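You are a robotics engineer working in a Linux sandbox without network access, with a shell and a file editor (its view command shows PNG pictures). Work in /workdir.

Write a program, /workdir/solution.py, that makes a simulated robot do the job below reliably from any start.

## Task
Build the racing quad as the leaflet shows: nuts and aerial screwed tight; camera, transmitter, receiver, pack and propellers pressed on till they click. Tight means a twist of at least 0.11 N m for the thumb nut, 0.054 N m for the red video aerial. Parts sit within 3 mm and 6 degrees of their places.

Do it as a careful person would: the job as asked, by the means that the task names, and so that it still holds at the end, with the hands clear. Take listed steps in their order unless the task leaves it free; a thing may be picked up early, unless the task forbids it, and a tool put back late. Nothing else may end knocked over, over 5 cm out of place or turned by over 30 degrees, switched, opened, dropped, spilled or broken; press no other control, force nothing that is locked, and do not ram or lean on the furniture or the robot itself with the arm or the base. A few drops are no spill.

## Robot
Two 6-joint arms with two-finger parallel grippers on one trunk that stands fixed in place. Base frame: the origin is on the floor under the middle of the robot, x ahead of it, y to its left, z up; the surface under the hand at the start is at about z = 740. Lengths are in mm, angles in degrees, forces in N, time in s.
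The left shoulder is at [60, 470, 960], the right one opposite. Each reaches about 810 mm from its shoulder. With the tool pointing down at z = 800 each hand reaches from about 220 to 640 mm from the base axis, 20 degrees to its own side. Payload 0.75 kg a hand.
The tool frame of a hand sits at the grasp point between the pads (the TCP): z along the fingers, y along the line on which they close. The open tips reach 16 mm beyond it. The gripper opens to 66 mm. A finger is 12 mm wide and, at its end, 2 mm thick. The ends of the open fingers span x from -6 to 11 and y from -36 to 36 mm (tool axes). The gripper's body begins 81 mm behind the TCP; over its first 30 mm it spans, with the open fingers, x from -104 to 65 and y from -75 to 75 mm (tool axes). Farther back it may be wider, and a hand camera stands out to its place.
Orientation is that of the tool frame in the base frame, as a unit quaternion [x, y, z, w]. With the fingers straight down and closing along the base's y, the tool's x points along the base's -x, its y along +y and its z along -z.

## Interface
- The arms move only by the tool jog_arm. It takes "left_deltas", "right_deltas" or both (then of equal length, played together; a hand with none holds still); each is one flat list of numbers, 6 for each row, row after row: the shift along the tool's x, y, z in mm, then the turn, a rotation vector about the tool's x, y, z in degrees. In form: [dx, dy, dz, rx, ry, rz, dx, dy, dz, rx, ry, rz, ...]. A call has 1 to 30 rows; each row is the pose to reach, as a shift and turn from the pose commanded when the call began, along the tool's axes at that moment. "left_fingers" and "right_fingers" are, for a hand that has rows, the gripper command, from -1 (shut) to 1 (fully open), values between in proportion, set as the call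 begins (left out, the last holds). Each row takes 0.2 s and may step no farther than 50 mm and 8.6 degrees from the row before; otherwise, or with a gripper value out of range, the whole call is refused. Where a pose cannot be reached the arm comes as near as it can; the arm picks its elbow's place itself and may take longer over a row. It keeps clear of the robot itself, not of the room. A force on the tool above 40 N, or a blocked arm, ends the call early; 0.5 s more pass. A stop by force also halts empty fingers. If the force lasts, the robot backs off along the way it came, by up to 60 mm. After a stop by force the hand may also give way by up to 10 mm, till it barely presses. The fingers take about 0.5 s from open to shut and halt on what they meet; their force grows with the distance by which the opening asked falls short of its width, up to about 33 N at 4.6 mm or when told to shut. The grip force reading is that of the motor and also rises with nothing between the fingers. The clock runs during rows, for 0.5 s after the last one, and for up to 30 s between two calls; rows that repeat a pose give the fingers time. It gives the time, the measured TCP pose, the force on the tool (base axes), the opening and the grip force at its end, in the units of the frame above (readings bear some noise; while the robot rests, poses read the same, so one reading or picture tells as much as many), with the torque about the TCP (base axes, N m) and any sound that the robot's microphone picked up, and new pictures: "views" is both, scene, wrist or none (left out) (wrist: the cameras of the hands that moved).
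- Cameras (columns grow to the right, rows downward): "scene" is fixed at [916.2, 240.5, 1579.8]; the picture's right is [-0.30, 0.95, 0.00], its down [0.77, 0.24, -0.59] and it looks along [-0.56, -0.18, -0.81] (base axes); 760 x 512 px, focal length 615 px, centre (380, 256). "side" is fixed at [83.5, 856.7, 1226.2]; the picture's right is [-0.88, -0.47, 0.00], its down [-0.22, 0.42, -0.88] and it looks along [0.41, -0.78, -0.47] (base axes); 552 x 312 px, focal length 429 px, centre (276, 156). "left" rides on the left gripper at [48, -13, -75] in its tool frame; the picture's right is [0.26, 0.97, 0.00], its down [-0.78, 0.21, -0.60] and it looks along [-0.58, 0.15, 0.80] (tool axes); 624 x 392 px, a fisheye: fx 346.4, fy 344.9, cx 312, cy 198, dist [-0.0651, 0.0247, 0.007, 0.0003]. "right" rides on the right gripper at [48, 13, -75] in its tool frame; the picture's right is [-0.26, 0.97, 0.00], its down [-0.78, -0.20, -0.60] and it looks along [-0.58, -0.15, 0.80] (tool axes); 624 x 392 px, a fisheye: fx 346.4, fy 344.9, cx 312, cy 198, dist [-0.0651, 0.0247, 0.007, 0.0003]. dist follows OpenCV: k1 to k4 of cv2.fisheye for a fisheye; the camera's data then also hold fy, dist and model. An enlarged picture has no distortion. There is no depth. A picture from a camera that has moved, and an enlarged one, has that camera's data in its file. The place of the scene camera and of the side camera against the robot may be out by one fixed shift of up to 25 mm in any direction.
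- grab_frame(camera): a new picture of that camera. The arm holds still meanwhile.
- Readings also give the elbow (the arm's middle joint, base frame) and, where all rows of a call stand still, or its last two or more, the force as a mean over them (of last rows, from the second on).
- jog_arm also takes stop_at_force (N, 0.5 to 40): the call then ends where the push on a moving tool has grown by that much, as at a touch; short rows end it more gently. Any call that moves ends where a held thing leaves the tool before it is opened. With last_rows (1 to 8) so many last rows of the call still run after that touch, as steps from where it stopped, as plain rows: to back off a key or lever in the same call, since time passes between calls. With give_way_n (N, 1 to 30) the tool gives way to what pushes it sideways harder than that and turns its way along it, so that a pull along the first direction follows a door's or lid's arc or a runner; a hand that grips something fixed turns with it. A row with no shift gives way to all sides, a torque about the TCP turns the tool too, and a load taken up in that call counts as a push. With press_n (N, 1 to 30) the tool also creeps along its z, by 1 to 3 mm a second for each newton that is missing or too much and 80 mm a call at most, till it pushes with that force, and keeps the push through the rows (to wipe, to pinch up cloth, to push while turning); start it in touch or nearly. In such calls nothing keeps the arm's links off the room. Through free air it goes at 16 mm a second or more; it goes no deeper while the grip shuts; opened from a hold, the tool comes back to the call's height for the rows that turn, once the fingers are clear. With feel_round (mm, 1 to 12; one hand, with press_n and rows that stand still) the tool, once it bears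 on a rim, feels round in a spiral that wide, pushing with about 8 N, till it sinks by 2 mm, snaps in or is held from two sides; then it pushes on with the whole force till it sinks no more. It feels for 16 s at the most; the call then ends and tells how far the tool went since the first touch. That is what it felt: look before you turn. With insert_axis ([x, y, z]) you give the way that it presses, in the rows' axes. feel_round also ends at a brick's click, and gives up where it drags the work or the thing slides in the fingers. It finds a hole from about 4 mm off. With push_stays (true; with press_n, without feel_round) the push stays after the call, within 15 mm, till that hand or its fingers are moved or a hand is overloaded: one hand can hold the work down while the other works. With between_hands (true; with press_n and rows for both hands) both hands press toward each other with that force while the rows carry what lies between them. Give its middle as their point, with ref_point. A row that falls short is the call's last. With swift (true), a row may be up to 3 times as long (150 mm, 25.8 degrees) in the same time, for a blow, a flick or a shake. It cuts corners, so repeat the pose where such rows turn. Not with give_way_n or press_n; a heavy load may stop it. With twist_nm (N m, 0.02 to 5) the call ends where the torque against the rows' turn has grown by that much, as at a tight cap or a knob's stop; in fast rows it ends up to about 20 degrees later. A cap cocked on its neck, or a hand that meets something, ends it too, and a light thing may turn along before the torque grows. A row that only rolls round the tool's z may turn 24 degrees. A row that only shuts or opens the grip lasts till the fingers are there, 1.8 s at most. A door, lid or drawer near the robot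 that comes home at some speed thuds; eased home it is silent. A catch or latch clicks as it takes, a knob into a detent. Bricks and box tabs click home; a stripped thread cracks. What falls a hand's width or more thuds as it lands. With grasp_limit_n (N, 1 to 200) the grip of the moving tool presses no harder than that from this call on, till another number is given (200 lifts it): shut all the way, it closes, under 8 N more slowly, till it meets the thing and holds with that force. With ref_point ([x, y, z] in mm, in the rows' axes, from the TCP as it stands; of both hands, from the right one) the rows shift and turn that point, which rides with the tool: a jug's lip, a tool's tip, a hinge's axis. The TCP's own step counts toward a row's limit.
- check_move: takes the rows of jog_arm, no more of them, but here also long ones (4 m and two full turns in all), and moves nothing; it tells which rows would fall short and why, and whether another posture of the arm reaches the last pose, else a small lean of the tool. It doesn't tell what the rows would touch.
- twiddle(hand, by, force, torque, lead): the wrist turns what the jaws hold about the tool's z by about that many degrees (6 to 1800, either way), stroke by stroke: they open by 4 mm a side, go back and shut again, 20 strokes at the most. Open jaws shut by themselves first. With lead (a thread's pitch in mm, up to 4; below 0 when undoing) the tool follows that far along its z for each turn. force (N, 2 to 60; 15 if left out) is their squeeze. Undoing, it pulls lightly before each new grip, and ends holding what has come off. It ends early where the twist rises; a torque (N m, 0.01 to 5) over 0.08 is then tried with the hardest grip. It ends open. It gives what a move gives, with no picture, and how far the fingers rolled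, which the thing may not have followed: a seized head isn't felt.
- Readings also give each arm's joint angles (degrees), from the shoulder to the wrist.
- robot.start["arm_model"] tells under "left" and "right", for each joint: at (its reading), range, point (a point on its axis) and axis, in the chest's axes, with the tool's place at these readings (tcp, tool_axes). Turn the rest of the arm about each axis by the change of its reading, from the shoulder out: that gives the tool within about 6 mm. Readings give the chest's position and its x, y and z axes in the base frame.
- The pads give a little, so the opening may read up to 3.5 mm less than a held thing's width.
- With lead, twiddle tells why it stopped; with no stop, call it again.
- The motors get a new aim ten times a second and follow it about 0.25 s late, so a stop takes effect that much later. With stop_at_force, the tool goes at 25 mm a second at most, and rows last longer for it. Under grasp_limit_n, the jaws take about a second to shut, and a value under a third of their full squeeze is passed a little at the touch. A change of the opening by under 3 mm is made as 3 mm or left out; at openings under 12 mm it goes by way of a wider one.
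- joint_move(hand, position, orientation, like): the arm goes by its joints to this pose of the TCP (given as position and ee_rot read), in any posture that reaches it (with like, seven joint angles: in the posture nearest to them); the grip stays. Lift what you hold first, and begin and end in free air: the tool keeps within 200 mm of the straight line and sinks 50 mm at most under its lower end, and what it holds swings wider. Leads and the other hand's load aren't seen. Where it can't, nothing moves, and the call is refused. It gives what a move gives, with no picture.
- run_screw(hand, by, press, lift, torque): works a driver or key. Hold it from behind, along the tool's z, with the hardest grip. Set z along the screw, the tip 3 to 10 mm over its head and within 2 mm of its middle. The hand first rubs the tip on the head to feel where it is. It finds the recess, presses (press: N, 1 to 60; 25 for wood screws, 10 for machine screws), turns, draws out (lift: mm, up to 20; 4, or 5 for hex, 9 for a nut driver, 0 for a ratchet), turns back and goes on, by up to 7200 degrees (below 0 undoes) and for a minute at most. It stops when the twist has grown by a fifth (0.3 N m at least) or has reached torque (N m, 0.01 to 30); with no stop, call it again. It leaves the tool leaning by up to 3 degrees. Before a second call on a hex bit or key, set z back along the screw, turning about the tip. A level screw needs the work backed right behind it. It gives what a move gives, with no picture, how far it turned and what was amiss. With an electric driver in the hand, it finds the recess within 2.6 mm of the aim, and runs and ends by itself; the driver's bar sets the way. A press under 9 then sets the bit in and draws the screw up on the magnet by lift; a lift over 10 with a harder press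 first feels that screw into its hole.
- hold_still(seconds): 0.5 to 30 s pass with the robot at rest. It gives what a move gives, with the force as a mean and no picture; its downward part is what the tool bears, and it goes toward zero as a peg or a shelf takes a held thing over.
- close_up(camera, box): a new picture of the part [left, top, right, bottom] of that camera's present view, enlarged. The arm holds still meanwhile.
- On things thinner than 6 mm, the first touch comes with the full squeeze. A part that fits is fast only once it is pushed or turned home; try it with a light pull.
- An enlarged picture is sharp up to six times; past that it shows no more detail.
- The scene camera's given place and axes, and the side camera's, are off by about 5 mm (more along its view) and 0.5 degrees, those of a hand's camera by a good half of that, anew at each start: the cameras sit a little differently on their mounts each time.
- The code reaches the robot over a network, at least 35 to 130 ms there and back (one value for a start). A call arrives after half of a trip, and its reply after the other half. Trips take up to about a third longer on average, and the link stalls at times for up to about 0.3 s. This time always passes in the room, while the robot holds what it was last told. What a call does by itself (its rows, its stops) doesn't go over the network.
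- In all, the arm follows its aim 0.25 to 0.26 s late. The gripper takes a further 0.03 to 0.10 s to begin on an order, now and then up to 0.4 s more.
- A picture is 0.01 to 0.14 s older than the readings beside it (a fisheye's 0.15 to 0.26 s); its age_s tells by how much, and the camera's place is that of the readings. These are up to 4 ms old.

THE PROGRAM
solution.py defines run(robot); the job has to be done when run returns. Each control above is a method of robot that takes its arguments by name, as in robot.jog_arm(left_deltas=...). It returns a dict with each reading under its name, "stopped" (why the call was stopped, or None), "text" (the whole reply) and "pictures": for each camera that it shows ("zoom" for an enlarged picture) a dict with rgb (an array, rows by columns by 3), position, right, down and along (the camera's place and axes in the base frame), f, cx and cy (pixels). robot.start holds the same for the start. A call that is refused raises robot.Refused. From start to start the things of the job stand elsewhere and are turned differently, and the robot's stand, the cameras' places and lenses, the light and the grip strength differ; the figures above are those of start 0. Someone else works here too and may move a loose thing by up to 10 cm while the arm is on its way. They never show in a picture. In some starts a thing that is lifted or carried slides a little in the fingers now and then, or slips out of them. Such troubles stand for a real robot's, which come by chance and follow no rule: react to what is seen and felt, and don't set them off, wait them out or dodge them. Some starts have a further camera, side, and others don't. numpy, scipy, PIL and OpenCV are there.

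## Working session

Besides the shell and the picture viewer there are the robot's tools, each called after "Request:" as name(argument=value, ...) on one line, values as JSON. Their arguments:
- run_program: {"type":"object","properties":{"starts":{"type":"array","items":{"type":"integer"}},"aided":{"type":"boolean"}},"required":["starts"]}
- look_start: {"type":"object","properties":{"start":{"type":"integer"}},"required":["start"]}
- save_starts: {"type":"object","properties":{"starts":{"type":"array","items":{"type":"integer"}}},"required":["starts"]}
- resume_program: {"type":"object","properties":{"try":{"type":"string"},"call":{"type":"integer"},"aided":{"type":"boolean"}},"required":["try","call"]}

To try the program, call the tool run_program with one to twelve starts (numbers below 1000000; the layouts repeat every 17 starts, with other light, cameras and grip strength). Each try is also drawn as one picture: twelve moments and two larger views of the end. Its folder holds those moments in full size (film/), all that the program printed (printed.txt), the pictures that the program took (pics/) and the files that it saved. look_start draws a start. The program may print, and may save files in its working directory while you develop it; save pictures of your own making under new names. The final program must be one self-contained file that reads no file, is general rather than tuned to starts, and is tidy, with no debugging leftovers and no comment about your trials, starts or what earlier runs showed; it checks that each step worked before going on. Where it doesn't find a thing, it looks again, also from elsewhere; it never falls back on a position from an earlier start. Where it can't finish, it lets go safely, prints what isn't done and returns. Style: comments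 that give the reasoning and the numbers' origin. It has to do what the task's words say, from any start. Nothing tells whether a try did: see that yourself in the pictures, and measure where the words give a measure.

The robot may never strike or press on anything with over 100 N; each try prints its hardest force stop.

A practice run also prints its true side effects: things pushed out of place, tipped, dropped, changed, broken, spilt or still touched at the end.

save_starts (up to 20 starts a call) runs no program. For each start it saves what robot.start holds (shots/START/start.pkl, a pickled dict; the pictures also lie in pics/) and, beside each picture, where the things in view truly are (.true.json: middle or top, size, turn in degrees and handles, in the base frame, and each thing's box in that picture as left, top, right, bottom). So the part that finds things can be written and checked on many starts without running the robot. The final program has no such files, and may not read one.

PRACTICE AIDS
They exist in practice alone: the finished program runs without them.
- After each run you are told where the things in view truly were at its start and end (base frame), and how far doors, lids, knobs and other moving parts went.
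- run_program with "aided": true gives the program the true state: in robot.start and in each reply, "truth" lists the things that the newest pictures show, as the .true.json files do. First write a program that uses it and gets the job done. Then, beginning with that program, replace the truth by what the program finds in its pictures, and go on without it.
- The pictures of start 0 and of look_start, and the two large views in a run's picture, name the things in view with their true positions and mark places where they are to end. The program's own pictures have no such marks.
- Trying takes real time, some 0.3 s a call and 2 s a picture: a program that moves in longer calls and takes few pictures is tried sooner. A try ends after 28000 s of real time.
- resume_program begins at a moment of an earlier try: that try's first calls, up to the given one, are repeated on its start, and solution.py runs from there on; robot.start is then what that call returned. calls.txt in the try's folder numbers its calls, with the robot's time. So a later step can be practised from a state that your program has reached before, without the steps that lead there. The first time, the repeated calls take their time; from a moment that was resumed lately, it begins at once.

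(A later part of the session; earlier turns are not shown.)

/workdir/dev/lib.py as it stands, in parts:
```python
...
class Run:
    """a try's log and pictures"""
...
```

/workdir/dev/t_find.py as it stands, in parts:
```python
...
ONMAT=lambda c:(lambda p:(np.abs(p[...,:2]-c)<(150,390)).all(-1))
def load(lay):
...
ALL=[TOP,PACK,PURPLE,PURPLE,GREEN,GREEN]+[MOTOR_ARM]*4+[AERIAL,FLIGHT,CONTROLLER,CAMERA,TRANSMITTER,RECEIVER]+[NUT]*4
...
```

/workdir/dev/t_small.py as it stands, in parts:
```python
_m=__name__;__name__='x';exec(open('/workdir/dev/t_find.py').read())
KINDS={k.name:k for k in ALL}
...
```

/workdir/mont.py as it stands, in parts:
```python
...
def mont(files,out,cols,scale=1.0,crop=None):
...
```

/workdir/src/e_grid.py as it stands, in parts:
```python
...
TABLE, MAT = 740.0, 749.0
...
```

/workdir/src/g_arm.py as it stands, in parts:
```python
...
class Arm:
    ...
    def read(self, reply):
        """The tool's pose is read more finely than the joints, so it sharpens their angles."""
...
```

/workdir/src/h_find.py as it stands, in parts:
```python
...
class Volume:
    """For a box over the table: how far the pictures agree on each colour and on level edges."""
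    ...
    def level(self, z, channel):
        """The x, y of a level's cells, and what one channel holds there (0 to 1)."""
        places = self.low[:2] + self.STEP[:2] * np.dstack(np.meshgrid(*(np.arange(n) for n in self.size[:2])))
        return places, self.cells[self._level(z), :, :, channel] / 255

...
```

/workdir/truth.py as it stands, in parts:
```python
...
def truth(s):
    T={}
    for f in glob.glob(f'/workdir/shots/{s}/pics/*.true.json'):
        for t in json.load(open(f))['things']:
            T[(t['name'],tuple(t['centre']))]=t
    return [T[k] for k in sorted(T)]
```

```bash
cd /workdir && cat src/h_find.py src/i_kit.py
```

```text
# ============================================================================
# Finding things.  Pictures from several sides are laid over each other, level
# by level, so that colours and edges add up where they truly are.  Each way in
# which a part can lie is tried against that, and the best tries are then fitted.
# ============================================================================
HUES = ("red", "orange", "yellow", "gold", "green", "blue", "purple", "wood", "cream", "white", "carbon", "any")
WAYS = 6                                # level edges are told apart in steps of 30 degrees


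class Kind:
    """A kind of part.  'turns' is how often it looks alike in a turn about its z; 0 if round."""

    def __init__(self, name, shape, telltale, balance, turns=1, either_end=False, grips=()):
        self.name, self.shape, self.turns, self.grips = name, shape, turns, grips
        self.telltale, self.balance = HUES.index(telltale), np.array(balance, float)
        self.likes = [pose(rot(Z, k * 360 / max(turns, 1))) for k in range(max(turns, 1))]
        self.likes += [about(self.balance, rot(X, 180))] * either_end
        self.rests, self.aliases = self._rests(), self._aliases()
        self.templates = [self._template(rest) for rest in self.rests]

    def _rests(self):
        """The poses in which it lies still: upright, or on a low face of its hull that its weight falls within."""
        planes = ConvexHull(self.shape.vertices - self.balance).equations
        feet = -planes[:, :3] * planes[:, 3:]
        planes = planes[(feet @ planes[:, :3].T + planes[:, 3]).max(1) < 0.02]
        planes = planes[(planes[:, 3] > 1.6 * planes[:, 3].max() - 2) | (planes[:, 2] < -0.99)]
        downs = []
        for plane in planes[np.argsort(0.1 * planes[:, 2] - planes[:, 3])]:
            if all(self.tilt_between(plane[:3], down) > 25 for down in downs):
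                downs.append(plane[:3])
        return [self.grounded(align(down, -Z)) for down in sorted(downs, key=lambda down: down[2])]

    def _aliases(self):
        """The turns that lay the largest solid roughly on itself; only details tell them apart."""
        corners = max((solid.vertices for solid in self.shape.solids), key=lambda v: np.ptp(v, axis=0).prod())
        size, middle, aliases = np.ptp(corners, axis=0), (corners.min(0) + corners.max(0)) / 2, [EYE]
        for R in Rotation.create_group("O").as_matrix():
            if np.abs(np.abs(R) @ size - size).max() < 5.5 and all(self.apart(about(middle, R), T) > 3 for T in aliases):
                aliases.append(about(middle, R))
        return aliases[1:]

    def tilt_between(self, a, b):
        """The angle between two directions of the part, as far as it can be told."""
        return min(angle(c, b) if self.turns else abs(angle(c, Z) - angle(b, Z))
                   for c in (like[:3, :3] @ a for like in self.likes))

    def grounded(self, R):
        """The pose, so turned, that has its balance over the origin and its lowest point at z = 0."""
        x, y, _ = R @ self.balance
        return pose(R, (-x, -y, -(self.shape.vertices @ R[2]).min()))

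    def apart(self, A, B):
        """The mm between two poses, with their difference in turn counted at the part's rim."""
        turn = min(turn_of(R) if self.turns else angle(R[2], Z)
                   for R in (A[:3, :3].T @ (B @ like)[:3, :3] for like in self.likes))
        return norm(apply(A, self.balance) - apply(B, self.balance)) + np.radians(turn) * self.shape.radius

    def _template(self, rest):
        """What shows from above: points, their colours (-1 on edges), the edges' ways, weights."""
        shape, up = self.shape, rest[2, :3]
        hues = np.array([HUES.index({"black": "carbon"}.get(name, name if name in HUES else "any"))
                         for name in COLOURS])[shape.face_colours]
        faces = np.nonzero(shape.face_normals @ up > -0.1)[0]
        faces = faces[~shape.hides((shape.face_points + 0.5 * shape.face_normals)[faces], 900 * up)]
        facing = shape.edge_normals @ up
        edges = np.nonzero((np.abs(shape.edge_along @ up) < 0.5) & np.where(
            shape.edge_sharp | shape.edge_printed, facing.max(0) > 0.4, facing[0] * facing[1] <= 0))[0][:200]
        edges = edges[~shape.hides(shape.edge_points[edges], 900 * up)][:70]
        # Each colour and each way of the edges is a group, and every group has to be borne out.
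        patches = [faces[hues[faces] == hue] for hue in np.unique(hues[faces])]
        shares = np.sqrt([len(patch) for patch in patches])
        patches = [patch[:int(50 * share / shares.sum()) + 1] for patch, share in zip(patches, shares)]
        faces = np.concatenate(patches)
        lengthwise = np.abs(shape.edge_along[edges] @ rest[0, :3]) > 0.7
        groups = np.r_[hues[faces], -1 - lengthwise]
        members = groups[:, None] == np.unique(groups)
        return dict(points=np.r_[shape.face_points[faces], shape.edge_points[edges]],
                    hues=np.r_[hues[faces], np.full(len(edges), -1)],
                    ways=np.r_[np.zeros((len(faces), 3)), shape.edge_along[edges]],
                    means=(members / members.sum(0) / 255).astype(np.float32), shares=members.sum(0) / len(groups))


class Volume:
    """For a box over the table: how far the pictures agree on each colour and on level edges."""

    STEP = np.array([2.0, 2.0, 3.0])

    def __init__(self, pictures, low, high, on_mat, others=(), top=TABLE + 90):
        self.low = np.r_[low, TABLE + 3]
        self.size = ((np.r_[high, top] - self.low) / self.STEP).astype(int) + 1
        nx, ny, nz = self.size
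        maps = [self._maps(picture, on_mat, others) for picture in pictures]
        self.cells = np.zeros((nz, ny, nx, len(HUES) + WAYS + 2), np.uint8)
        for k in range(nz):
            total = np.zeros(self.cells.shape[1:], np.float32)
            for picture, layers in zip(pictures, maps):
                self._add(total, picture, layers, self.low + (0, 0, k * self.STEP[2]))
            self.cells[k] = 255 * total / (total[..., -1:] + 12)
        self.strides = np.array(self.cells.strides[2::-1])

    @staticmethod
    def _oddness(rgb, mat, wood, blur):
        """How much each pixel differs from the ground around it, be that mat or wood."""
        tone, odd = np.log(rgb + 0.03), np.ones(mat.shape, np.float32)
        for ground in (g for g in (mat, wood) if g.sum() > 50):
            around = np.median(tone[ground][::7], axis=0)
            for tolerance in (0.3, 0.12, 0):
                off = tone - around
                miss = np.abs(off.mean(2)) + 3 * off.std(2)
                plain = (ground & (miss < tolerance)).astype(np.float32)
                around = around + cv2.blur(off * plain[..., None], (blur, blur)) \
                    / (cv2.blur(plain, (blur, blur)) + 0.02)[..., None]
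            odd[ground] = np.clip(miss / 0.15 - 0.6, 0, 1)[ground]
        return odd

    def _maps(self, picture, on_mat, others):
        """At half size: the colours, the edges, the bare mat, and last what each pixel counts."""
        pixels = np.dstack(np.meshgrid(*(np.arange(0, n, 2, np.float32) for n in picture.size)))
        rays, hsv = picture.rays(pixels), picture.colour_at(pixels)
        reach = (picture.camera[2, 3] - MAT) / np.maximum(-rays[..., 2], 0.05)
        scale = picture.f / np.percentile(reach, 25)
        seen = (picture.open_view(others)[::2, ::2] > 0) & (rays[..., 2] < -0.05)
        floor = picture.on_level(pixels, MAT)
        mat = on_mat(floor)
        near = (floor[..., :2] > self.low[:2] - 10).all(-1) & (likeness(hsv, COLOUR_INDEX["wood"]) > 0.1)
        odd = self._oddness(picture.balanced[::2, ::2], seen & mat, seen & ~mat & near, int(40 * scale))
        maps = [likeness(hsv, COLOUR_INDEX[name]) * (odd if name in ("cream", "white", "wood") else 1) for name in HUES[:-1]]
        maps.append(odd)
        spread = np.ones((int(1.2 * scale) | 1,) * 2, np.uint8)
        for k in range(WAYS):
            way = rot(Z, k * 180 / WAYS)[:, 0] @ picture.camera[:3, :3]
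            along = unit(way[:2] - way[2] * (pixels - picture.middle) / picture.f)
            strength = picture.edge_strength(pixels, along[..., ::-1] * (-1, 1), 1.0 if scale < 3 else 2.0) ** 2
            maps.append(cv2.dilate((strength / (strength + 0.12 ** 2)).astype(np.float32), spread))
        maps += [mat * (1 - odd), np.ones_like(odd)]
        worth = seen * np.minimum(picture.f / reach / 1.6, 1) ** 2 * unit(rays)[..., 2] ** 2
        maps = (np.dstack(maps) * (255 * worth)[..., None]).astype(np.uint8)
        return [np.ascontiguousarray(maps[..., k:k + 4]) for k in range(0, maps.shape[2], 4)]

    def _add(self, total, picture, layers, origin):
        """Add a picture to one level, as far as 330 mm from under its camera."""
        eye = picture.camera[:3, 3]
        (x0, y0), (x1, y1) = (np.clip((eye[:2] + d - origin[:2]) // self.STEP[:2], 0, self.size[:2]).astype(int)
                              for d in (-330, 330))
        if x0 == x1 or y0 == y1:
            return
        lens = np.array([[picture.f, 0, picture.middle[0]], [0, picture.f, picture.middle[1]], [0, 0, 2]])
        H = lens @ picture.camera[:3, :3].T @ np.c_[self.STEP * X, self.STEP * Y, origin + self.STEP * (x0, y0, 0) - eye]
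        for k, layer in enumerate(layers):
            total[y0:y1, x0:x1, 4 * k:4 * k + 4] += cv2.warpPerspective(
                layer, H, (x1 - x0, y1 - y0), flags=cv2.INTER_LINEAR | cv2.WARP_INVERSE_MAP)

    def level(self, z, channel):
        """The x, y of a level's cells, and what one channel holds there (0 to 1)."""
        places = self.low[:2] + self.STEP[:2] * np.dstack(np.meshgrid(*(np.arange(n) for n in self.size[:2])))
        return places, self.cells[self._level(z), :, :, channel] / 255

    def _level(self, z):
        return int(np.clip(round((z - self.low[2]) / self.STEP[2]), 0, self.size[2] - 1))

    def _index(self, template, T):
        """Where the template's points lie in the cells, for each of these poses."""
        cells = np.rint((apply(T, template["points"]) - self.low) / self.STEP).astype(int)
        cells[..., 2] = np.clip(cells[..., 2], 0, self.size[2] - 1)
        ways = template["ways"] @ np.swapaxes(T[..., :3, :3], -1, -2)
        ways = np.rint(np.arctan2(ways[..., 1], ways[..., 0]) * WAYS / np.pi).astype(int) % WAYS
        return cells @ self.strides + np.where(template["hues"] < 0, len(HUES) + ways, template["hues"])

    def _score(self, template, index):
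        return np.exp(np.log(self.cells.take(index, mode="clip") @ template["means"] + 0.02) @ template["shares"])

    def _sweep(self, kind, rest, template, patch, hue):
        """The best try of all turns and heights that put a colour of the part on a patch of cells."""
        told = template["points"][template["hues"] == hue]
        told = told if len(told) else template["points"]
        x, y, z = apply(rest, told[np.linalg.norm(told - told.mean(0), axis=1).argmin()])
        period = 360 if rest[2, 2] < 0.99 else 360 / kind.turns if kind.turns else 1
        turned = pose(spin(2, np.arange(0, period, min(15, 500 / kind.shape.radius)))) @ shift(-x, -y, 0) @ rest
        tries = []
        for ground in TABLE + 4.5 * np.arange(5):
            shown = self.cells[self._level(ground + z), patch[:, 1], patch[:, 0], hue]
            cells = patch[shown >= 0.4 * shown.max()]
            T = shift(*self.low[:2], ground) @ turned
            scores = self._score(template, (cells @ self.strides[:2])[:, None, None] + self._index(template, T))
            cell, k = np.unravel_index(scores.argmax(), scores.shape)
            tries.append((scores.max(), shift(*cells[cell] * self.STEP[:2], 0) @ T[k], template))
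        return max(tries, key=lambda one: one[0])

    def _climb(self, kind, T, template):
        """Better a try by random steps that shrink."""
        rng = np.random.default_rng(0)
        for size in (1, 1, 0.8, 0.6, 0.4):
            steps = size * rng.normal(size=(120, 6)) * (0.1, 0.1, 0.08, 1.5, 1.5, 2)
            centre = apply(T, kind.balance)
            turns = Rotation.from_rotvec(steps[:, :3]).as_matrix()
            scores = self._score(template, self._index(template, pose(turns, centre + steps[:, 3:] - turns @ centre) @ T))
            best = np.argsort(-scores)[:10]
            step = steps[best].mean(0)
            T = shift(step[3:]) @ about(centre, exp_rot(step[:3])) @ T
        return scores[best].mean(), T

    def _patches(self, hue, top):
        """The cells within 13 mm of each peak of a colour below a height, strongest first."""
        levels = self.cells[:self._level(top) + 1, :, :, hue].astype(np.float32)
        shown = np.max([cv2.GaussianBlur(level, (0, 0), 1.2) - 0.8 * cv2.blur(level, (31, 31)) for level in levels], 0)
        around = np.argwhere(np.hypot(*np.mgrid[-7:8, -7:8]) < 6.6) - 7
        for _ in range(30):
            _, value, _, peak = cv2.minMaxLoc(shown)
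            if value < 35:
                return
            cv2.circle(shown, peak, 6, 0, -1)
            yield np.clip(peak + around, 0, self.size[:2] - 1)

    def guesses(self, kind, count, hue):
        """For so many of the likeliest places, the best score and pose for each way of lying."""
        places = [sorted((self._sweep(kind, *pair, patch, hue) for pair in zip(kind.rests, kind.templates)),
                         key=lambda one: -one[0]) for patch in self._patches(hue, MAT + 5 + kind.shape.vertices[:, 2].max())]
        kept = []
        for tries in sorted(places, key=lambda tries: -tries[0][0]):
            if len(kept) < count and all(kind.apart(tries[0][1], other[0][1]) > 12 for other in kept):
                kept.append([one for one in tries if one[0] > 0.75 * tries[0][0]])
        return [sorted((self._climb(kind, *one[1:]) for one in tries), key=lambda one: -one[0]) for tries in kept]


def best_views(pictures, shape, T, count=4):
    """The pictures that show most of a thing, and largest."""
    points = apply(T, shape.face_points[:30])
    worth = [p.shows(points).mean() * min(p.f / norm(points.mean(0) - p.camera[:3, 3]), 5) for p in pictures]
    return [pictures[i] for i in np.argsort(worth)[::-1][:count] if worth[i] > 0.3 * max(worth)]


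def overlaps(shape, T, others):
    points = apply(T, shape.face_points[:100])
    return any((other.depth(apply(inv(at), points)) < -1).mean() > 0.05 for other, at in others)


def nearby(shape, T, others, reach=80):
    centre = apply(T, shape.centre)
    return [(other, at) for other, at in others if norm(apply(at, other.centre) - centre) < reach + other.radius]


def best_fit(kind, guesses, pictures, others, thorough=False):
    """The best fit from these guesses at one place, if there is a likely one."""
    near = nearby(kind.shape, guesses[0], others)
    pictures = best_views(pictures, kind.shape, guesses[0])

    def worth(found):
        # The more edges a pose explains, the better; and a part seldom lies on its back.
        quality = found.quality + 0.02 * np.trunc(1.25 * found.T[2, 2]) - overlaps(kind.shape, found.T, near)
        return (quality - 0.3) * found.length ** 0.7

    def fitted(T, reach):
        found = fit(kind.shape, T, pictures, belief(8, 3), reach, near, 300)
        found.T = max((found.T @ like for like in kind.likes), key=lambda T: round(T[2, 2], 3))
        return found

    best = max((fitted(T, 4) for T in guesses), key=worth)
    for _ in range(2 if thorough else 1):
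        if best.quality > 0.33:
            best = max([best] + [fitted(best.T @ alias, 3) for alias in kind.aliases], key=worth)
    return best if best.quality > 0.43 and worth(best) > 0 else None


def find_all(kinds, pictures, low, high, on_mat, others):
    """Pairs of kind and fit for as many of these parts as the pictures show within a box.

    Large parts come first and are then masked, since they smear their colour far around.
    The last pass looks at whatever is left over, for parts that hide their telltale colour.
    """
    found, others, wanted = [], list(others), list(kinds)
    for least, hue in ((25, None), (0, None), (0, None), (0, HUES.index("any"))):
        now = collections.Counter(kind for kind in wanted if kind.shape.radius > least)
        if not now:
            continue
        volume, fits = Volume(pictures, low, high, on_mat, others), []
        for kind, count in now.items():
            places = volume.guesses(kind, count + 3, hue or kind.telltale)
            enough = max([0.3] + [0.65 * tries[0][0] for tries in places])
            fits += [(kind, best_fit(kind, [T for _, T in tries[:4]], pictures, others))
                     for tries in places if tries[0][0] > enough]
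        for kind, one in sorted((pair for pair in fits if pair[1]), key=lambda pair: -pair[1].quality):
            if kind in wanted and not overlaps(kind.shape, one.T, nearby(kind.shape, one.T, others)):
                wanted.remove(kind)
                found.append((kind, one))
                others.append((kind.shape, one.T))
    return found


BASE = Kind("base plate", base_plate(), "red", (0, 0, -3))
MOTOR_ARM = Kind("motor arm", motor_arm(), "red", (80, 0, 9))
CONTROLLER = Kind("speed controller", speed_controller(), "green", (2, 0, 4.5))
FLIGHT = Kind("flight controller", flight_controller(), "blue", (0, 0, 4.5))
CAMERA = Kind("camera", nose_camera(), "red", (-1, 0, 12))
TRANSMITTER = Kind("transmitter", transmitter(), "gold", (0.5, 0, 8))
TOP = Kind("top plate", top_plate(), "orange", (0, 0, 2))
NUT = Kind("thumb nut", thumb_nut(), "gold", (0, 0, 5.525), 0, True)
PACK = Kind("pack", race_pack(), "yellow", (0.5, 0, 13))
RECEIVER = Kind("receiver", receiver(), "cream", (0, 0, 6), 4)
AERIAL = Kind("aerial", aerial(), "red", (0, 0, 36), 0)
PURPLE = Kind("purple propeller", propeller("purple", -21), "purple", (0, 0, 4.5), 2)
GREEN = Kind("green propeller", propeller("green", 21), "green", (0, 0, 4.5), 2)
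FINGERS = {side: finger(side) for side in (-1, 1)}
```

```bash
cd /workdir && for f in build.py dev/logwrap.py dev/fake.py dev/lib.py dev/prep.py dev/hand1.py dev/t_find.py dev/both.sh truth.py; do echo "#### $f"; cat $f; done
```

```text
#### build.py
"""build.py [experiment file]: solution.py = src/*.py (+ the experiment, with logging)"""
import glob,sys
s=''.join(open(f).read() for f in sorted(glob.glob('/workdir/src/*.py')))
if len(sys.argv)>1: s+='\n'+open('/workdir/dev/logwrap.py').read()+'\n'+open(sys.argv[1]).read()+'\n'+'run=logged(run)\n'
else: s=s.rstrip()+'\n'
open('/workdir/solution.py','w').write(s);compile(s,'solution.py','exec')
#### dev/logwrap.py
import pickle as _pickle, time as _time, traceback as _tb
LOG=[]
def note(**k): LOG.append(dict(k='note',**k))
class _Robot:
    def __init__(s,r): s._r=r;s.start=r.start;s.Refused=r.Refused;s.n=0
    def __getattr__(s,name):
        f=getattr(s._r,name)
        def g(**kw):
            s.n+=1;r=f(**kw)
            e={k:v for k,v in r.items() if k!='pictures'}
            LOG.append(dict(k='call',n=s.n,name=name,kw=kw,r=e,pics={c:{k:v for k,v in p.items() if k!='rgb'} for c,p in r.get('pictures',{}).items()}))
            if r.get('stopped'): print(f'[{s.n}] STOPPED',r['stopped'])
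            return r
        return g
_zoom,_send=Arm.zoom,Arm.send
def _z(s,*a,**k):
    p=_zoom(s,*a,**k);p.n=s.robot.n;LOG.append(dict(k='pic',n=p.n,side=s.side,q=s.q,width=s.width,pic=p,tag=TAG[0]));_old.append(LOG[-1])
    while len(_old)>24: _freeze(_old.pop(0))
    return p
def _freeze(l):
    p=l.pop('pic');l.update(camera=p.camera,f=p.f,cx=p.middle[0],cy=p.middle[1],grey=p.grey,blockers=[b[1] for b in p.blockers])
def _s(s,aims,**k):
    q0=s.q;r=_send(s,aims,**k);LOG.append(dict(k='send',n=s.robot.n,side=s.side,q0=q0,q=s.q,aim=np.array(aims[-1]),way=s.way.copy(),tool=s.tool,force=s.force,width=s.width,tag=TAG[0],t=s.reply['time_s']));return r
Arm.zoom,Arm.send=_z,_s
TAG=[''];_old=[]
np.set_printoptions(precision=2,suppress=True,linewidth=200)
def logged(run):
    def r(robot):
        try: run(_Robot(robot))
        except Exception: print(_tb.format_exc())
        finally:
            for l in _old: _freeze(l)
            _pickle.dump(LOG,open('log.pkl','wb'));print('cpu',round(_time.process_time()))
    return r
#### dev/fake.py
"""dry run of solution.py against an ideal robot without pictures: checks rows and code paths"""
import pickle,sys,numpy as np,cv2,os
from scipy.spatial.transform import Rotation as Rot
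g={};exec(compile(open('/workdir/solution.py').read(),'solution.py','exec'),g)
class Fake:
    class Refused(Exception): pass
    def __init__(s):
        s.start=pickle.load(open('/workdir/shots/3/start.pkl','rb'));s.r=dict(s.start,stopped=None);s.t=0
        s.T={h:g['pose'](Rot.from_quat(s.r[h+'_ee_rot']).as_matrix(),s.r[h+'_position']) for h in ('left','right')}
    def jog_arm(s,**k):
        for h,sg in (('left',1),('right',-1)):
            if h+'_deltas' not in k: continue
            D=np.reshape(k[h+'_deltas'],(-1,6));assert len(D)<=30 and np.isfinite(D).all();P=g['pose'](Rot.from_rotvec(D[:,3:],degrees=True).as_matrix(),D[:,:3]);P=np.r_[[np.eye(4)],P]
            e=g['gap'](P[1:],P[:-1]);assert np.linalg.norm(e[:,3:],axis=1).max()<50 and np.linalg.norm(e[:,:3],axis=1).max()<np.radians(8.6)
            low=(s.T[h]@P)[:,2,3].min();s.T[h]=T=s.T[h]@P[-1];q=g['solve_joints'](g['shift'](-60,-470*sg,-960)@T)*np.where([1,0,0,1,0,1],-sg,1)
            s.r[h+'_position']=T[:3,3];s.r[h+'_ee_rot']=Rot.from_matrix(T[:3,:3]).as_quat();s.r[h+'_joint angles']=np.insert(q,2,0);s.t+=.2*len(D)+.5;s.r['time_s']=s.t
            if h+'_fingers' in k: s.r[h+'_grip_width']=33*(k[h+'_fingers']+1)
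            if '-v' in sys.argv: print(h,len(D),T[:3,3].round(),T[:3,2].round(2),q.round(),round(low))
        return dict(s.r,pictures={})
    def close_up(s,camera,box):
        assert min(box)>=0 and box[2]<=624 and box[3]<=392
        return dict(pictures=dict(zoom=dict(rgb=np.full((624,624,3),170,np.uint8),f=430,cx=312,cy=312)))
os.chdir('/tmp');g['Calibration'].begin=lambda s:np.zeros((1,6))
r=Fake();g['run'](r);print('time',r.t)
#### dev/lib.py
import os,sys,glob,pickle,json,time
os.environ['OMP_NUM_THREADS']='1';os.environ['OPENBLAS_NUM_THREADS']='1'
sys.path.insert(0,'/workdir');sys.path.insert(0,'/workdir/dev')
for _f in sorted(glob.glob('/workdir/src/*.py')): exec(compile(open(_f).read(),_f,'exec'))
np.set_printoptions(precision=2,suppress=True,linewidth=200)
from mont import mont
def draw(pic,items,others=(),im=None,crop=None,size=None):
    """items: [(shape,T)] -> BGR picture with outline points (green found, red not)"""
    im=pic.rgb[:,:,::-1].copy() if im is None else im;allp=[]
    for sh,T in items:
        l=outline(sh,T,pic,others,900)
        if len(l['index'])<6: continue
        w=max(.35,.9/np.median(l['scale']));o,m=edges_near(pic,l,2.5*w);s=(np.minimum(1.5*m,1)*np.exp(-.5*(o/w)**2)).max(1)
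        for p,k in zip(l['pixels'],s): cv2.circle(im,(int(p[0]*16),int(p[1]*16)),7,(0,255,0) if k>.4 else (255,0,255),-1,cv2.LINE_AA,4)
        allp.append(l['pixels'])
    if crop and allp:
        P=np.concatenate(allp);c=(P.min(0)+P.max(0))/2;h=min(311,(P.max(0)-P.min(0)).max()/2+15);c=np.clip(c,h,623-h)
        im=im[int(c[1]-h):int(c[1]+h),int(c[0]-h):int(c[0]+h)]
    if size: im=cv2.resize(im,(size,size),interpolation=cv2.INTER_AREA if im.shape[0]>size else cv2.INTER_CUBIC)
    return im
def err(A,B): return np.r_[np.degrees(log_rot(A[:3,:3]@B[:3,:3].T)),A[:3,3]-B[:3,3]]
class Run:
    """a try's log and pictures"""
    def __init__(s,name):
        s.dir=sorted(glob.glob(f'/workdir/runs/{name}*'))[0];s.L=pickle.load(open(s.dir+'/log.pkl','rb'));s.pics=[l for l in s.L if l['k']=='pic'];s.notes=[l for l in s.L if l['k']=='note']
        s.files=dict(zip([l['n'] for l in s.pics],sorted(glob.glob(s.dir+'/pics/*_zoom.png'),key=lambda f:int(f.split('/')[-1].split('_')[0]))[-len(s.pics):]));s.sends=[l for l in s.L if l['k']=='send'];s.calls=[l for l in s.L if l['k']=='call']
    def pic(s,l):
        if isinstance(l,int): l=next(p for p in s.pics if p['n']==l)
        p=Picture(dict(l,rgb=cv2.imread(s.files[l['n']])[:,:,::-1].copy()),l['camera'].copy(),l['grey']);p.q,p.width,p.side,p.n,p.tag=l['q'],l['width'],l['side'],l['n'],l['tag']
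        if l['blockers']: p.blockers=[(FINGERS[s],T,1.0) for s,T in zip((-1,1),l['blockers'])]
        return p
#### dev/prep.py
"""calibrate every survey run once; store cameras -> dev/surveys.pkl"""
exec(open('/workdir/dev/lib.py').read())
out={}
for name in sorted(glob.glob('runs/01[345]_*')):
  r=Run(name[5:]);start=int(name.split('start')[1]);cams={};xs=[]
  for k,(h,sg) in enumerate((('left',1),('right',-1))):
    M=r.notes[0]['mount'][k];C=Calibration(np.array([60,470.*sg,960]),M)
    P=[r.pic(l) for l in r.pics if l['tag']=='survey' and l['side']==h]
    for p in P:
        p.camera=C.tool(p.q)@M;g=Grid(p);o=g.search(p.camera) if g.usable else None
        if o: C.fixes.append((p.q,o[0],np.linalg.inv(o[1]+belief(30,100))))
    C.begin();F=[]
    for p in P:
        p.camera=C.tool(p.q)@M;g=Grid(p);o=g.track(p.camera,np.linalg.inv(C.doubt(p.q))/4) if g.usable else None
        if o: F.append((p.q,o[0],np.linalg.inv(o[1]+belief(30,100))))
    C.fixes=F;m=C.learn(3);m[:,:3]*=57.3
    for p in P:
        p.camera=C.tool(p.q)@M;g=Grid(p);o=g.track(p.camera,np.linalg.inv(C.doubt(p.q))) if g.usable else None
        cams[p.n]=o[0] if o else p.camera
    print(name,h,len(F),m.std(0),C.x[27:30]);xs.append(C.x)
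  out[start%17]=dict(name=name[5:],cams=cams,x=xs,mount=r.notes[0]['mount'])
pickle.dump(out,open('dev/surveys.pkl','wb'))
#### dev/hand1.py
exec(open('/workdir/dev/lib.py').read())
r=Run('013');N=[n for n in r.notes if 'other' in n][0::2];mounts=r.notes[0]['mount']
def hand(v,w,light=False):
    a=rect(2.5-v[0],2.5+v[0],v[1],v[2]);b=rect(v[3],v[4],v[5],v[6]);c=rect(v[7],v[8],v[9],v[10]);it=[]
    for s in (1,-1):
        f=lambda o:(o+[0,w/2])*[1,s] if s>0 else ((o+[0,w/2])*[1,s])[::-1]
        it+=[Solid('black',f(b),-22,16,f(a)),Solid('black',f(c),-44,-22,f(b))]
    sh=Shape.__new__(Shape)
    if light: sh.solids,sh.marks=it,[];return sh
    return Shape(it,1)
v=np.array([5,0,1.2,-19,15.5,3,19,-31,21,5,25.]);v0=v.copy()
G=[[(r.pic(n['n']),40)] for n in N];Ts=[shift(20,0,0)@n['other'] for n in N]
best=[]
for g,T in zip(G,Ts):
    F=[fit(hand(v,40),shift(d,0,0)@T,[g[0][0]],belief(1,3),4) for d in (0,-40)];best.append(max(F,key=lambda f:f.score).T)
Ts=best
for k,side in enumerate(('left','right')):
    P=[r.pic(l) for l in r.pics if l['tag']=='finger' and l['side']==side]
    for p in P: p.camera=EYE
    G.append([(p,p.width) for p in P]);T=inv(mounts[k]);Ts.append(fit(hand(v,P[0].width),T,P[:1],belief(.4,3),5).T)
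T0=[T.copy() for T in Ts];T0[-2:]=[inv(m) for m in mounts]
for reach in (3,3,2,2,1.5,1,1):
    nk=len(v);n=nk+6*len(G);H=np.zeros((n,n));g=np.zeros(n);H[:nk,:nk]=np.eye(nk)/9;g[:nk]=(v0-v)/9
    for i,grp in enumerate(G):
        b=slice(nk+6*i,nk+6*i+6);B=belief(.4,2.5);H[b,b]+=B;g[b]-=B@gap(Ts[i],T0[i])
        for p,w in grp:
            sh=hand(v,w);t0=sh.edge_table();D=np.array([(hand(v+1e-4*e,w,True).edge_table()-t0)[:,:6]/1e-4 for e in np.eye(nk)])
            l=outline(sh,Ts[i],p,(),2000,only=sh.edge_points[:,2]>-20);off,m=edges_near(p,l,reach);m=m*~l['crease'][:,None]
            J,wt,tg=edge_equations(p,l,off,m,Ts[i][:3,3],np.zeros(6),max(.2,reach*.35))
            rr=sh.edge_row[l['index']];u=sh.edge_share[l['index']][None,:,None];dP=(D[:,rr,:3]*(1-u)+D[:,rr,3:]*u)@Ts[i][:3,:3].T
            A=np.zeros((len(wt),n));A[:,:nk]=(dP*l['normals']).sum(2).T;A[:,b]=J;H+=A.T@(A*wt[:,None]);g+=A.T@tg
    x=np.linalg.solve(H,g);v=v+x[:nk];Ts=[stepped(T,x[nk+6*i:nk+6*i+6]) for i,T in enumerate(Ts)]
print(v,np.sqrt(np.diag(np.linalg.inv(H)))[:nk]);print([err(inv(T),m) for T,m in zip(Ts[-2:],mounts)],[p.width for p,_ in G[-1]])
ims=[draw(p,[(hand(v,w),T)],size=400) for grp,T in zip(G,Ts) for p,w in grp]
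mont([ims[i] for i in (0,1,2,5,7,8,9,11)],'pics/m.png',4)
#### dev/t_find.py
exec(open('/workdir/dev/lib.py').read())
from truth import truth
S=pickle.load(open('dev/surveys.pkl','rb'))
OFF=dict(enumerate([(0,100),(50,-100),(-50,0),(0,-50),(-50,0),(0,50),(-50,-100),(-50,-50),(0,50),(50,-50),(0,100),(-50,0),(0,-50),(0,-50),(-50,-100),(50,-50),(0,50)]))
NAMES={'motor arm':'motor arm','speed controller':'speed controller','flight controller':'flight controller','camera':'nose camera','transmitter':'video transmitter','top plate':'top plate','thumb nut':'thumb nut','pack':'yellow race pack','receiver':'satellite receiver','aerial':'red video aerial'}
ONMAT=lambda c:(lambda p:(np.abs(p[...,:2]-c)<(150,390)).all(-1))
def load(lay):
    s=S[lay];r=Run(s['name']);c=np.array(OFF[lay])+(480,0);P=[];found=[]
    for k,h in enumerate(('left','right')):
        Q=[r.pic(l) for l in r.pics if l['tag']=='survey' and l['side']==h]
        for p in Q: p.camera=s['cams'][p.n];p.blockers=[(FINGERS[f],inv(s['mount'][k])@shift(0,f*p.width/2,0),3.) for f in (-1,1)]
        f=find_all([BASE],Q,c-130,c+130,ONMAT(c),[])[0][1];found.append(f)
        d=np.round(c/20)*20-f.T[:2,3];d=d-wrap(d,20)
        for p in Q: p.camera=shift(*d,0)@p.camera
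        f.T=shift(*d,0)@f.T;P+=Q
    return P,found,c
ALL=[TOP,PACK,PURPLE,PURPLE,GREEN,GREEN]+[MOTOR_ARM]*4+[AERIAL,FLIGHT,CONTROLLER,CAMERA,TRANSMITTER,RECEIVER]+[NUT]*4
if __name__=='__main__':
  for lay in map(int,sys.argv[1:]):
    P,F,c=load(lay);t0=time.time();fr=F[0].T;d=np.round(c/20)*20-c;TR=truth(lay);out=[];left=list(ALL)
    res=find_all(ALL,P,fr[:2,3]-(215,470),fr[:2,3]+(172,470),ONMAT(fr[:2,3]),[(BASE.shape,fr)])
    for kind,f in res:
        left.remove(kind);cen=apply(f.T,kind.shape.centre)-[*d,0];tr=[t for t in TR if t['name']==NAMES.get(kind.name)];t=min(tr,key=lambda t:norm(t['centre']-cen),default=None)
        e=norm(t['centre']-cen) if t else 0;et=angle(f.T[:3,2],Z)-t['tilt'] if t else angle(f.T[:3,2],Z);bad=e>2.5 or abs(et)>8 and kind is not NUT
        if bad or f.quality<.55 or kind is TRANSMITTER: out.append(f"{kind.name[:6]} {f.quality:.2f}"+(f" !{e:.0f}mm {et:.0f}deg" if bad else ''))
    print(lay,', '.join(out),'MISSING',[k.name for k in left],round(time.time()-t0));pickle.dump((fr,[(k.name,f.T,f.quality) for k,f in res]),open(f'/tmp/found{lay}.pkl','wb'))
#### dev/both.sh
#!/bin/bash
python3 $1 0 1 2 3 4 5 6 7 8 > /tmp/o1 2>&1 & python3 $1 9 10 11 12 13 14 15 16 > /tmp/o2 2>&1; wait; cat /tmp/o1 /tmp/o2
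#### truth.py
import json,glob
def truth(s):
    T={}
    for f in glob.glob(f'/workdir/shots/{s}/pics/*.true.json'):
        for t in json.load(open(f))['things']:
            T[(t['name'],tuple(t['centre']))]=t
    return [T[k] for k in sorted(T)]
```

View /workdir/start0/pics/000_scene.png

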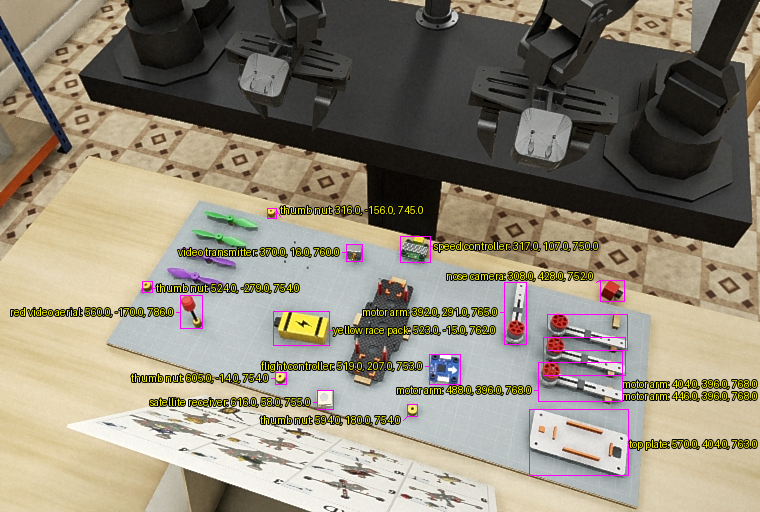

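```bash
cd /workdir && ls /tmp/found*.pkl; ls shots | tr '\n' ' '; ls runs; ls runs/015_start26 runs/015_start26/pics | head -60; cat mont.py dev/mont.py 2>/dev/null; python3 -c "
import pickle
s=pickle.load(open('shots/3/start.pkl','rb'))
print(s.keys()); print({k:{a:b for a,b in v.items() if a!='rgb'} for k,v in s['pictures'].items()})
from truth import truth
for t in truth(3): print(t)
"
```

```text
/tmp/found0.pkl
/tmp/found1.pkl
/tmp/found10.pkl
/tmp/found11.pkl
/tmp/found12.pkl
/tmp/found13.pkl
/tmp/found14.pkl
/tmp/found15.pkl
/tmp/found16.pkl
/tmp/found2.pkl
/tmp/found3.pkl
/tmp/found4.pkl
/tmp/found5.pkl
/tmp/found6.pkl
/tmp/found7.pkl
/tmp/found8.pkl
/tmp/found9.pkl
0 1 10 11 12 13 14 15 16 2 3 4 5 6 7 8 9 002_start1
003_start1
004_start0
005_start0
006_start3
006_start4
006_start6
006_start9
007_start3
008_start3
009_start5
010_start5
011_start12
012_start12
013_start3
014_start17
014_start18
014_start19
014_start21
014_start22
014_start23
014_start24
014_start25
015_start26
015_start27
015_start28
015_start29
015_start30
015_start31
015_start32
015_start33
runs/015_start26:
calls.txt
film
film.png
log.pkl
pics
printed.txt
solution.py

runs/015_start26/pics:
000_left.json
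000_left.png
000_right.json
000_right.png
000_scene.json
000_scene.png
000_side.json
000_side.png
004_zoom.json
004_zoom.png
006_zoom.json
006_zoom.png
009_zoom.json
009_zoom.png
011_zoom.json
011_zoom.png
014_zoom.json
014_zoom.png
016_zoom.json
016_zoom.png
019_zoom.json
019_zoom.png
021_zoom.json
021_zoom.png
024_zoom.json
024_zoom.png
029_zoom.json
029_zoom.png
032_zoom.json
032_zoom.png
036_zoom.json
036_zoom.png
040_zoom.json
040_zoom.png
042_zoom.json
042_zoom.png
045_zoom.json
045_zoom.png
047_zoom.json
047_zoom.png
050_zoom.json
050_zoom.png
052_zoom.json
052_zoom.png
055_zoom.json
055_zoom.png
057_zoom.json
057_zoom.png
060_zoom.json
060_zoom.png
import sys,cv2,numpy as np
def mont(files,out,cols,scale=1.0,crop=None):
    ims=[]
    for f in files:
        im=cv2.imread(f) if isinstance(f,str) else f
        if crop: im=im[crop[1]:crop[3],crop[0]:crop[2]]
        if scale!=1: im=cv2.resize(im,None,fx=scale,fy=scale,interpolation=cv2.INTER_AREA if scale<1 else cv2.INTER_CUBIC)
        ims.append(im)
    h=max(i.shape[0] for i in ims);w=max(i.shape[1] for i in ims)
    rows=(len(ims)+cols-1)//cols
    M=np.zeros((h*rows,w*cols,3),np.uint8)
    for k,i in enumerate(ims):
        M[k//cols*h:k//cols*h+i.shape[0],k%cols*w:k%cols*w+i.shape[1]]=i
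    cv2.imwrite(out,M)
if __name__=='__main__':
    mont(sys.argv[4:],sys.argv[1],int(sys.argv[2]),float(sys.argv[3]))
dict_keys(['stopped', 'text', 'time_s', 'left_position', 'left_ee_rot', 'left_ft_force', 'left_torque', 'left_grip_width', 'left_grip_force', 'left_joint angles', 'left_elbow', 'right_position', 'right_ee_rot', 'right_ft_force', 'right_torque', 'right_grip_width', 'right_grip_force', 'right_joint angles', 'right_elbow', 'chest position', 'chest axes', 'pictures', 'arm_model'])
{'scene': {'position': array([ 121.1, -263. , 1721.3]), 'right': array([ 0.7948, -0.6069,  0.    ]), 'down': array([-0.5669, -0.7424, -0.357 ]), 'along': array([ 0.2166,  0.2837, -0.9341]), 'f': 614.9, 'cx': 380.0, 'cy': 256.0, 'age_s': 0.04}, 'right': {'position': array([ 263.1, -156.1, 1149.9]), 'right': array([ 0.2534,  0.9673, -0.0124]), 'down': array([ 0.7817, -0.1972,  0.5915]), 'along': array([ 0.5697, -0.1596, -0.8062]), 'f': 346.4, 'cx': 312.0, 'cy': 198.0, 'fy': 344.9, 'dist': array([-0.0651,  0.0247,  0.007 ,  0.0003]), 'model': 'fisheye', 'age_s': 0.237}, 'left': {'position': array([ 272.6,  135.8, 1099.4]), 'right': array([-0.2522,  0.9676,  0.0149]), 'down': array([0.7815, 0.1946, 0.5928]), 'along': array([ 0.5707,  0.1612, -0.8053]), 'f': 346.4, 'cx': 312.0, 'cy': 198.0, 'fy': 344.9, 'dist': array([-0.0651,  0.0247,  0.007 ,  0.0003]), 'model': 'fisheye', 'age_s': 0.202}, 'side': {'position': array([  98.9, -813.2, 1151.5]), 'right': array([ 0.9156, -0.402 ,  0.    ]), 'down': array([-0.1427, -0.3251, -0.9348]), 'along': array([ 0.3758,  0.856 , -0.355 ]), 'f': 397.9, 'cx': 276.0, 'cy': 156.0, 'age_s': 0.051}}
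{'name': 'flight controller', 'centre': [612.0, 50.0, 753.0], 'size': [42.0, 42.0, 9.0], 'yaw': 115.0, 'tilt': 0, 'foot_top_z': [749.0, 758.0], 'box': [198, 204, 233, 231]}
{'name': 'motor arm', 'centre': [290.0, 305.0, 750.0], 'size': [116.0, 28.0, 39.0], 'yaw': -90.0, 'tilt': 99, 'foot_top_z': [729.0, 771.0], 'box': [422, 4, 516, 62]}
{'name': 'motor arm', 'centre': [404.0, 246.0, 768.0], 'size': [116.0, 28.0, 39.0], 'yaw': -90.0, 'tilt': 0, 'foot_top_z': [749.0, 788.0], 'box': [346, 93, 447, 132]}
{'name': 'motor arm', 'centre': [446.0, 246.0, 768.0], 'size': [116.0, 28.0, 39.0], 'yaw': -90.0, 'tilt': 0, 'foot_top_z': [749.0, 788.0], 'box': [338, 127, 433, 159]}
{'name': 'motor arm', 'centre': [488.0, 246.0, 768.0], 'size': [116.0, 28.0, 39.0], 'yaw': -90.0, 'tilt': 0, 'foot_top_z': [749.0, 788.0], 'box': [330, 157, 409, 186]}
{'name': 'nose camera', 'centre': [329.0, -108.0, 758.0], 'size': [19.0, 28.0, 24.0], 'yaw': -171.0, 'tilt': 90, 'foot_top_z': [749.0, 768.0], 'box': [82, -7, 119, 30]}
{'name': 'red video aerial', 'centre': [560.0, -320.0, 786.0], 'size': [18.0, 18.0, 74.0], 'yaw': -90.0, 'tilt': 0, 'foot_top_z': [749.0, 823.0]}
{'name': 'satellite receiver', 'centre': [508.0, 160.0, 755.0], 'size': [22.0, 22.0, 13.0], 'yaw': -166.0, 'tilt': 0, 'foot_top_z': [749.0, 762.0], 'box': [295, 163, 314, 183]}
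{'name': 'speed controller', 'centre': [505.0, 64.0, 753.0], 'size': [42.0, 54.0, 9.0], 'yaw': -53.0, 'tilt': 0, 'foot_top_z': [749.0, 758.0], 'box': [202, 134, 247, 177]}
{'name': 'thumb nut', 'centre': [331.0, -3.0, 754.0], 'size': [14.0, 14.0, 11.0], 'yaw': 49.0, 'tilt': 0, 'foot_top_z': [749.0, 760.0], 'box': [171, 5, 190, 21]}
{'name': 'thumb nut', 'centre': [371.0, -120.0, 754.0], 'size': [14.0, 14.0, 11.0], 'yaw': -134.0, 'tilt': 0, 'foot_top_z': [749.0, 760.0], 'box': [85, 36, 102, 53]}
{'name': 'thumb nut', 'centre': [493.0, -231.0, 754.0], 'size': [14.0, 14.0, 11.0], 'yaw': -16.0, 'tilt': 0, 'foot_top_z': [749.0, 760.0], 'box': [39, 118, 51, 131]}
{'name': 'thumb nut', 'centre': [497.0, -188.0, 754.0], 'size': [14.0, 14.0, 11.0], 'yaw': 100.0, 'tilt': 0, 'foot_top_z': [749.0, 760.0], 'box': [60, 123, 71, 131]}
{'name': 'top plate', 'centre': [570.0, 254.0, 763.0], 'size': [56.0, 125.0, 12.0], 'yaw': 0.0, 'tilt': 0, 'foot_top_z': [757.0, 769.0], 'box': [315, 199, 412, 244]}
{'name': 'video transmitter', 'centre': [434.0, 140.0, 760.0], 'size': [24.0, 22.0, 27.0], 'yaw': -96.0, 'tilt': 90, 'foot_top_z': [749.0, 771.0], 'box': [283, 108, 309, 136]}
{'name': 'yellow race pack', 'centre': [613.0, -132.0, 762.0], 'size': [34.0, 80.0, 26.0], 'yaw': 175.0, 'tilt': 0, 'foot_top_z': [749.0, 775.0]}
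```

```bash
cd /workdir && mkdir -p dev/found && cp /tmp/found*.pkl dev/found/
python3 - <<'E'
exec(open('/workdir/dev/lib.py').read())
r=Run('015_start26')
print(r.calls[5]['r']['text'][:1500]); print(r.calls[5]['r'].keys())
for k in (BASE,MOTOR_ARM,CONTROLLER,FLIGHT,CAMERA,TRANSMITTER,TOP,NUT,PACK,RECEIVER,AERIAL,PURPLE):
    print(k.name,len(k.shape.face_points),len(k.shape.edge_points),[ (rest[2,:3].round(2).tolist(),round(rest[2,3],1)) for rest in k.rests])
E
```

```text
time_s: 14.6
left_position: [500.5, 397.3, 944.0]
left_ee_rot: [-0.007, 0.997, -0.071, -0.002]
left_ft_force: [-2.2, -1.0, -0.4]
left_mean force: [-2.89, -0.02, -0.37]
left_torque: [0.02, -0.08, 0.01]
left_grip_width: 66.0
left_grip_force: 0.0
left_joint angles: [5.7, 19.2, 0.0, 86.7, 8.6, 73.7, 4.1]
left_elbow: [214.1, 455.1, 1224.0]
right_position: [298.9, -400.2, 1038.7]
right_ee_rot: [0.0, 1.0, 0.004, -0.002]
right_ft_force: [1.2, 0.5, 0.2]
right_mean force: [0.4, 0.27, -0.14]
right_torque: [0.0, -0.01, 0.02]
right_grip_width: 66.0
right_grip_force: 0.0
right_joint angles: [15.9, -20.6, 0.0, 115.1, 0.5, 85.6, 15.8]
right_elbow: [11.9, -484.2, 1261.9]
left joints allow a turn about the tool's z of: [170.0, -170.0]
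chest position: [-0.2, -0.1, 960.0]
chest axes: [[1.0, 0.0, 0.0], [0.0, 1.0, 0.0], [0.0, 0.0, 1.0]]
dict_keys(['stopped', 'text', 'time_s', 'left_position', 'left_ee_rot', 'left_ft_force', 'left_mean force', 'left_torque', 'left_grip_width', 'left_grip_force', 'left_joint angles', 'left_elbow', 'right_position', 'right_ee_rot', 'right_ft_force', 'right_mean force', 'right_torque', 'right_grip_width', 'right_grip_force', 'right_joint angles', 'right_elbow', "left joints allow a turn about the tool's z of", 'chest position', 'chest axes'])
base plate 6038 5164 [([0.0, 0.0, 1.0], np.float64(9.0))]
motor arm 1675 1857 [([0.09, 0.0, 1.0], np.float64(0.7)), ([0.06, -0.79, 0.61], np.float64(5.5)), ([0.06, 0.79, 0.61], np.float64(5.5)), ([0.07, 0.99, -0.11], np.float64(7.5)), ([0.07, -0.99, -0.11], np.float64(7.5)), ([0.17, 0.55, -0.82], np.float64(8.7)), ([0.17, -0.55, -0.82], np.float64(8.7)), ([0.24, 0.0, -0.97], np.float64(6.7))]
speed controller 1357 1268 [([0.0, 0.0, 1.0], np.float64(0.0)), ([-0.0, 0.0, -1.0], np.float64(9.0))]
flight controller 1231 1264 [([0.0, 0.0, 1.0], np.float64(0.0)), ([-0.0, 0.0, -1.0], np.float64(9.0))]
camera 1577 672 [([0.0, 0.0, 1.0], np.float64(0.0)), ([0.69, 0.0, 0.73], np.float64(6.5)), ([0.0, -1.0, 0.0], np.float64(9.5)), ([0.0, 1.0, 0.0], np.float64(9.5)), ([-1.0, 0.0, 0.0], np.float64(9.5)), ([-0.0, 0.0, -1.0], np.float64(24.0))]
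transmitter 1539 626 [([0.0, 0.0, 1.0], np.float64(0.0)), ([-1.0, 0.0, 0.0], np.float64(11.1)), ([1.0, 0.0, 0.0], np.float64(11.1)), ([0.0, -1.0, 0.0], np.float64(12.0)), ([0.0, 1.0, 0.0], np.float64(12.0)), ([-0.06, -0.78, -0.63], np.float64(18.7)), ([-0.06, 0.78, -0.63], np.float64(18.7)), ([0.64, 0.0, -0.77], np.float64(19.1))]
top plate 2703 1006 [([0.0, 0.0, 1.0], np.float64(0.0))]
thumb nut 745 712 [([0.0, 0.0, 1.0], np.float64(0.0)), ([0.99, -0.13, 0.0], np.float64(6.8))]
pack 2159 588 [([0.0, 0.0, 1.0], np.float64(0.0)), ([0.0, -1.0, 0.0], np.float64(17.0)), ([0.0, 1.0, 0.0], np.float64(17.0)), ([-0.0, 0.0, -1.0], np.float64(26.0))]
receiver 1114 440 [([0.0, 0.0, 1.0], np.float64(0.0)), ([0.0, -1.0, 0.0], np.float64(11.0)), ([-0.0, 0.0, -1.0], np.float64(13.0))]
aerial 948 1856 [([0.0, 0.0, 1.0], np.float64(0.0)), ([0.38, 0.92, 0.06], np.float64(5.8))]
purple propeller 884 750 [([0.0, 0.0, 1.0], np.float64(0.0)), ([-1.0, -0.0, 0.0], np.float64(6.4)), ([-0.0, 0.0, -1.0], np.float64(8.9))]
```

```bash
cd /workdir && cat > dev/t_bare.py <<'E'
exec(open('/workdir/dev/t_find.py').read().split("if __name__")[0])
K={k.name:k for k in ALL}
ims=[]
for lay in map(int,sys.argv[1:]):
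    P,F,c=load(lay);fr,found=pickle.load(open(f'dev/found/found{lay}.pkl','rb'))
    others=[(BASE.shape,fr)]+[(K[n].shape,T) for n,T,q in found]
    t=time.time();V=Volume(P,fr[:2,3]-(215,470),fr[:2,3]+(172,470),ONMAT(fr[:2,3]),others,MAT+12);print(time.time()-t)
    pl,bare=V.level(MAT,-2);_,seen=V.level(MAT,-1);_,wood=V.level(MAT+7,HUES.index('wood'))
    pickle.dump((V.low,bare,seen,wood),open(f'dev/found/bare{lay}.pkl','wb'))
    im=np.dstack([bare,bare,np.maximum(bare,wood)]);im[...,1]=np.maximum(im[...,1],0.6*wood);ims.append((255*im).astype(np.uint8).transpose(1,0,2))
mont(ims[:4],'pics/m.png',2,1.6)
E
python3 dev/t_bare.py 0 1 3 9
```

```text
3.098475694656372
3.2025482654571533
3.1935627460479736
3.15635085105896
```

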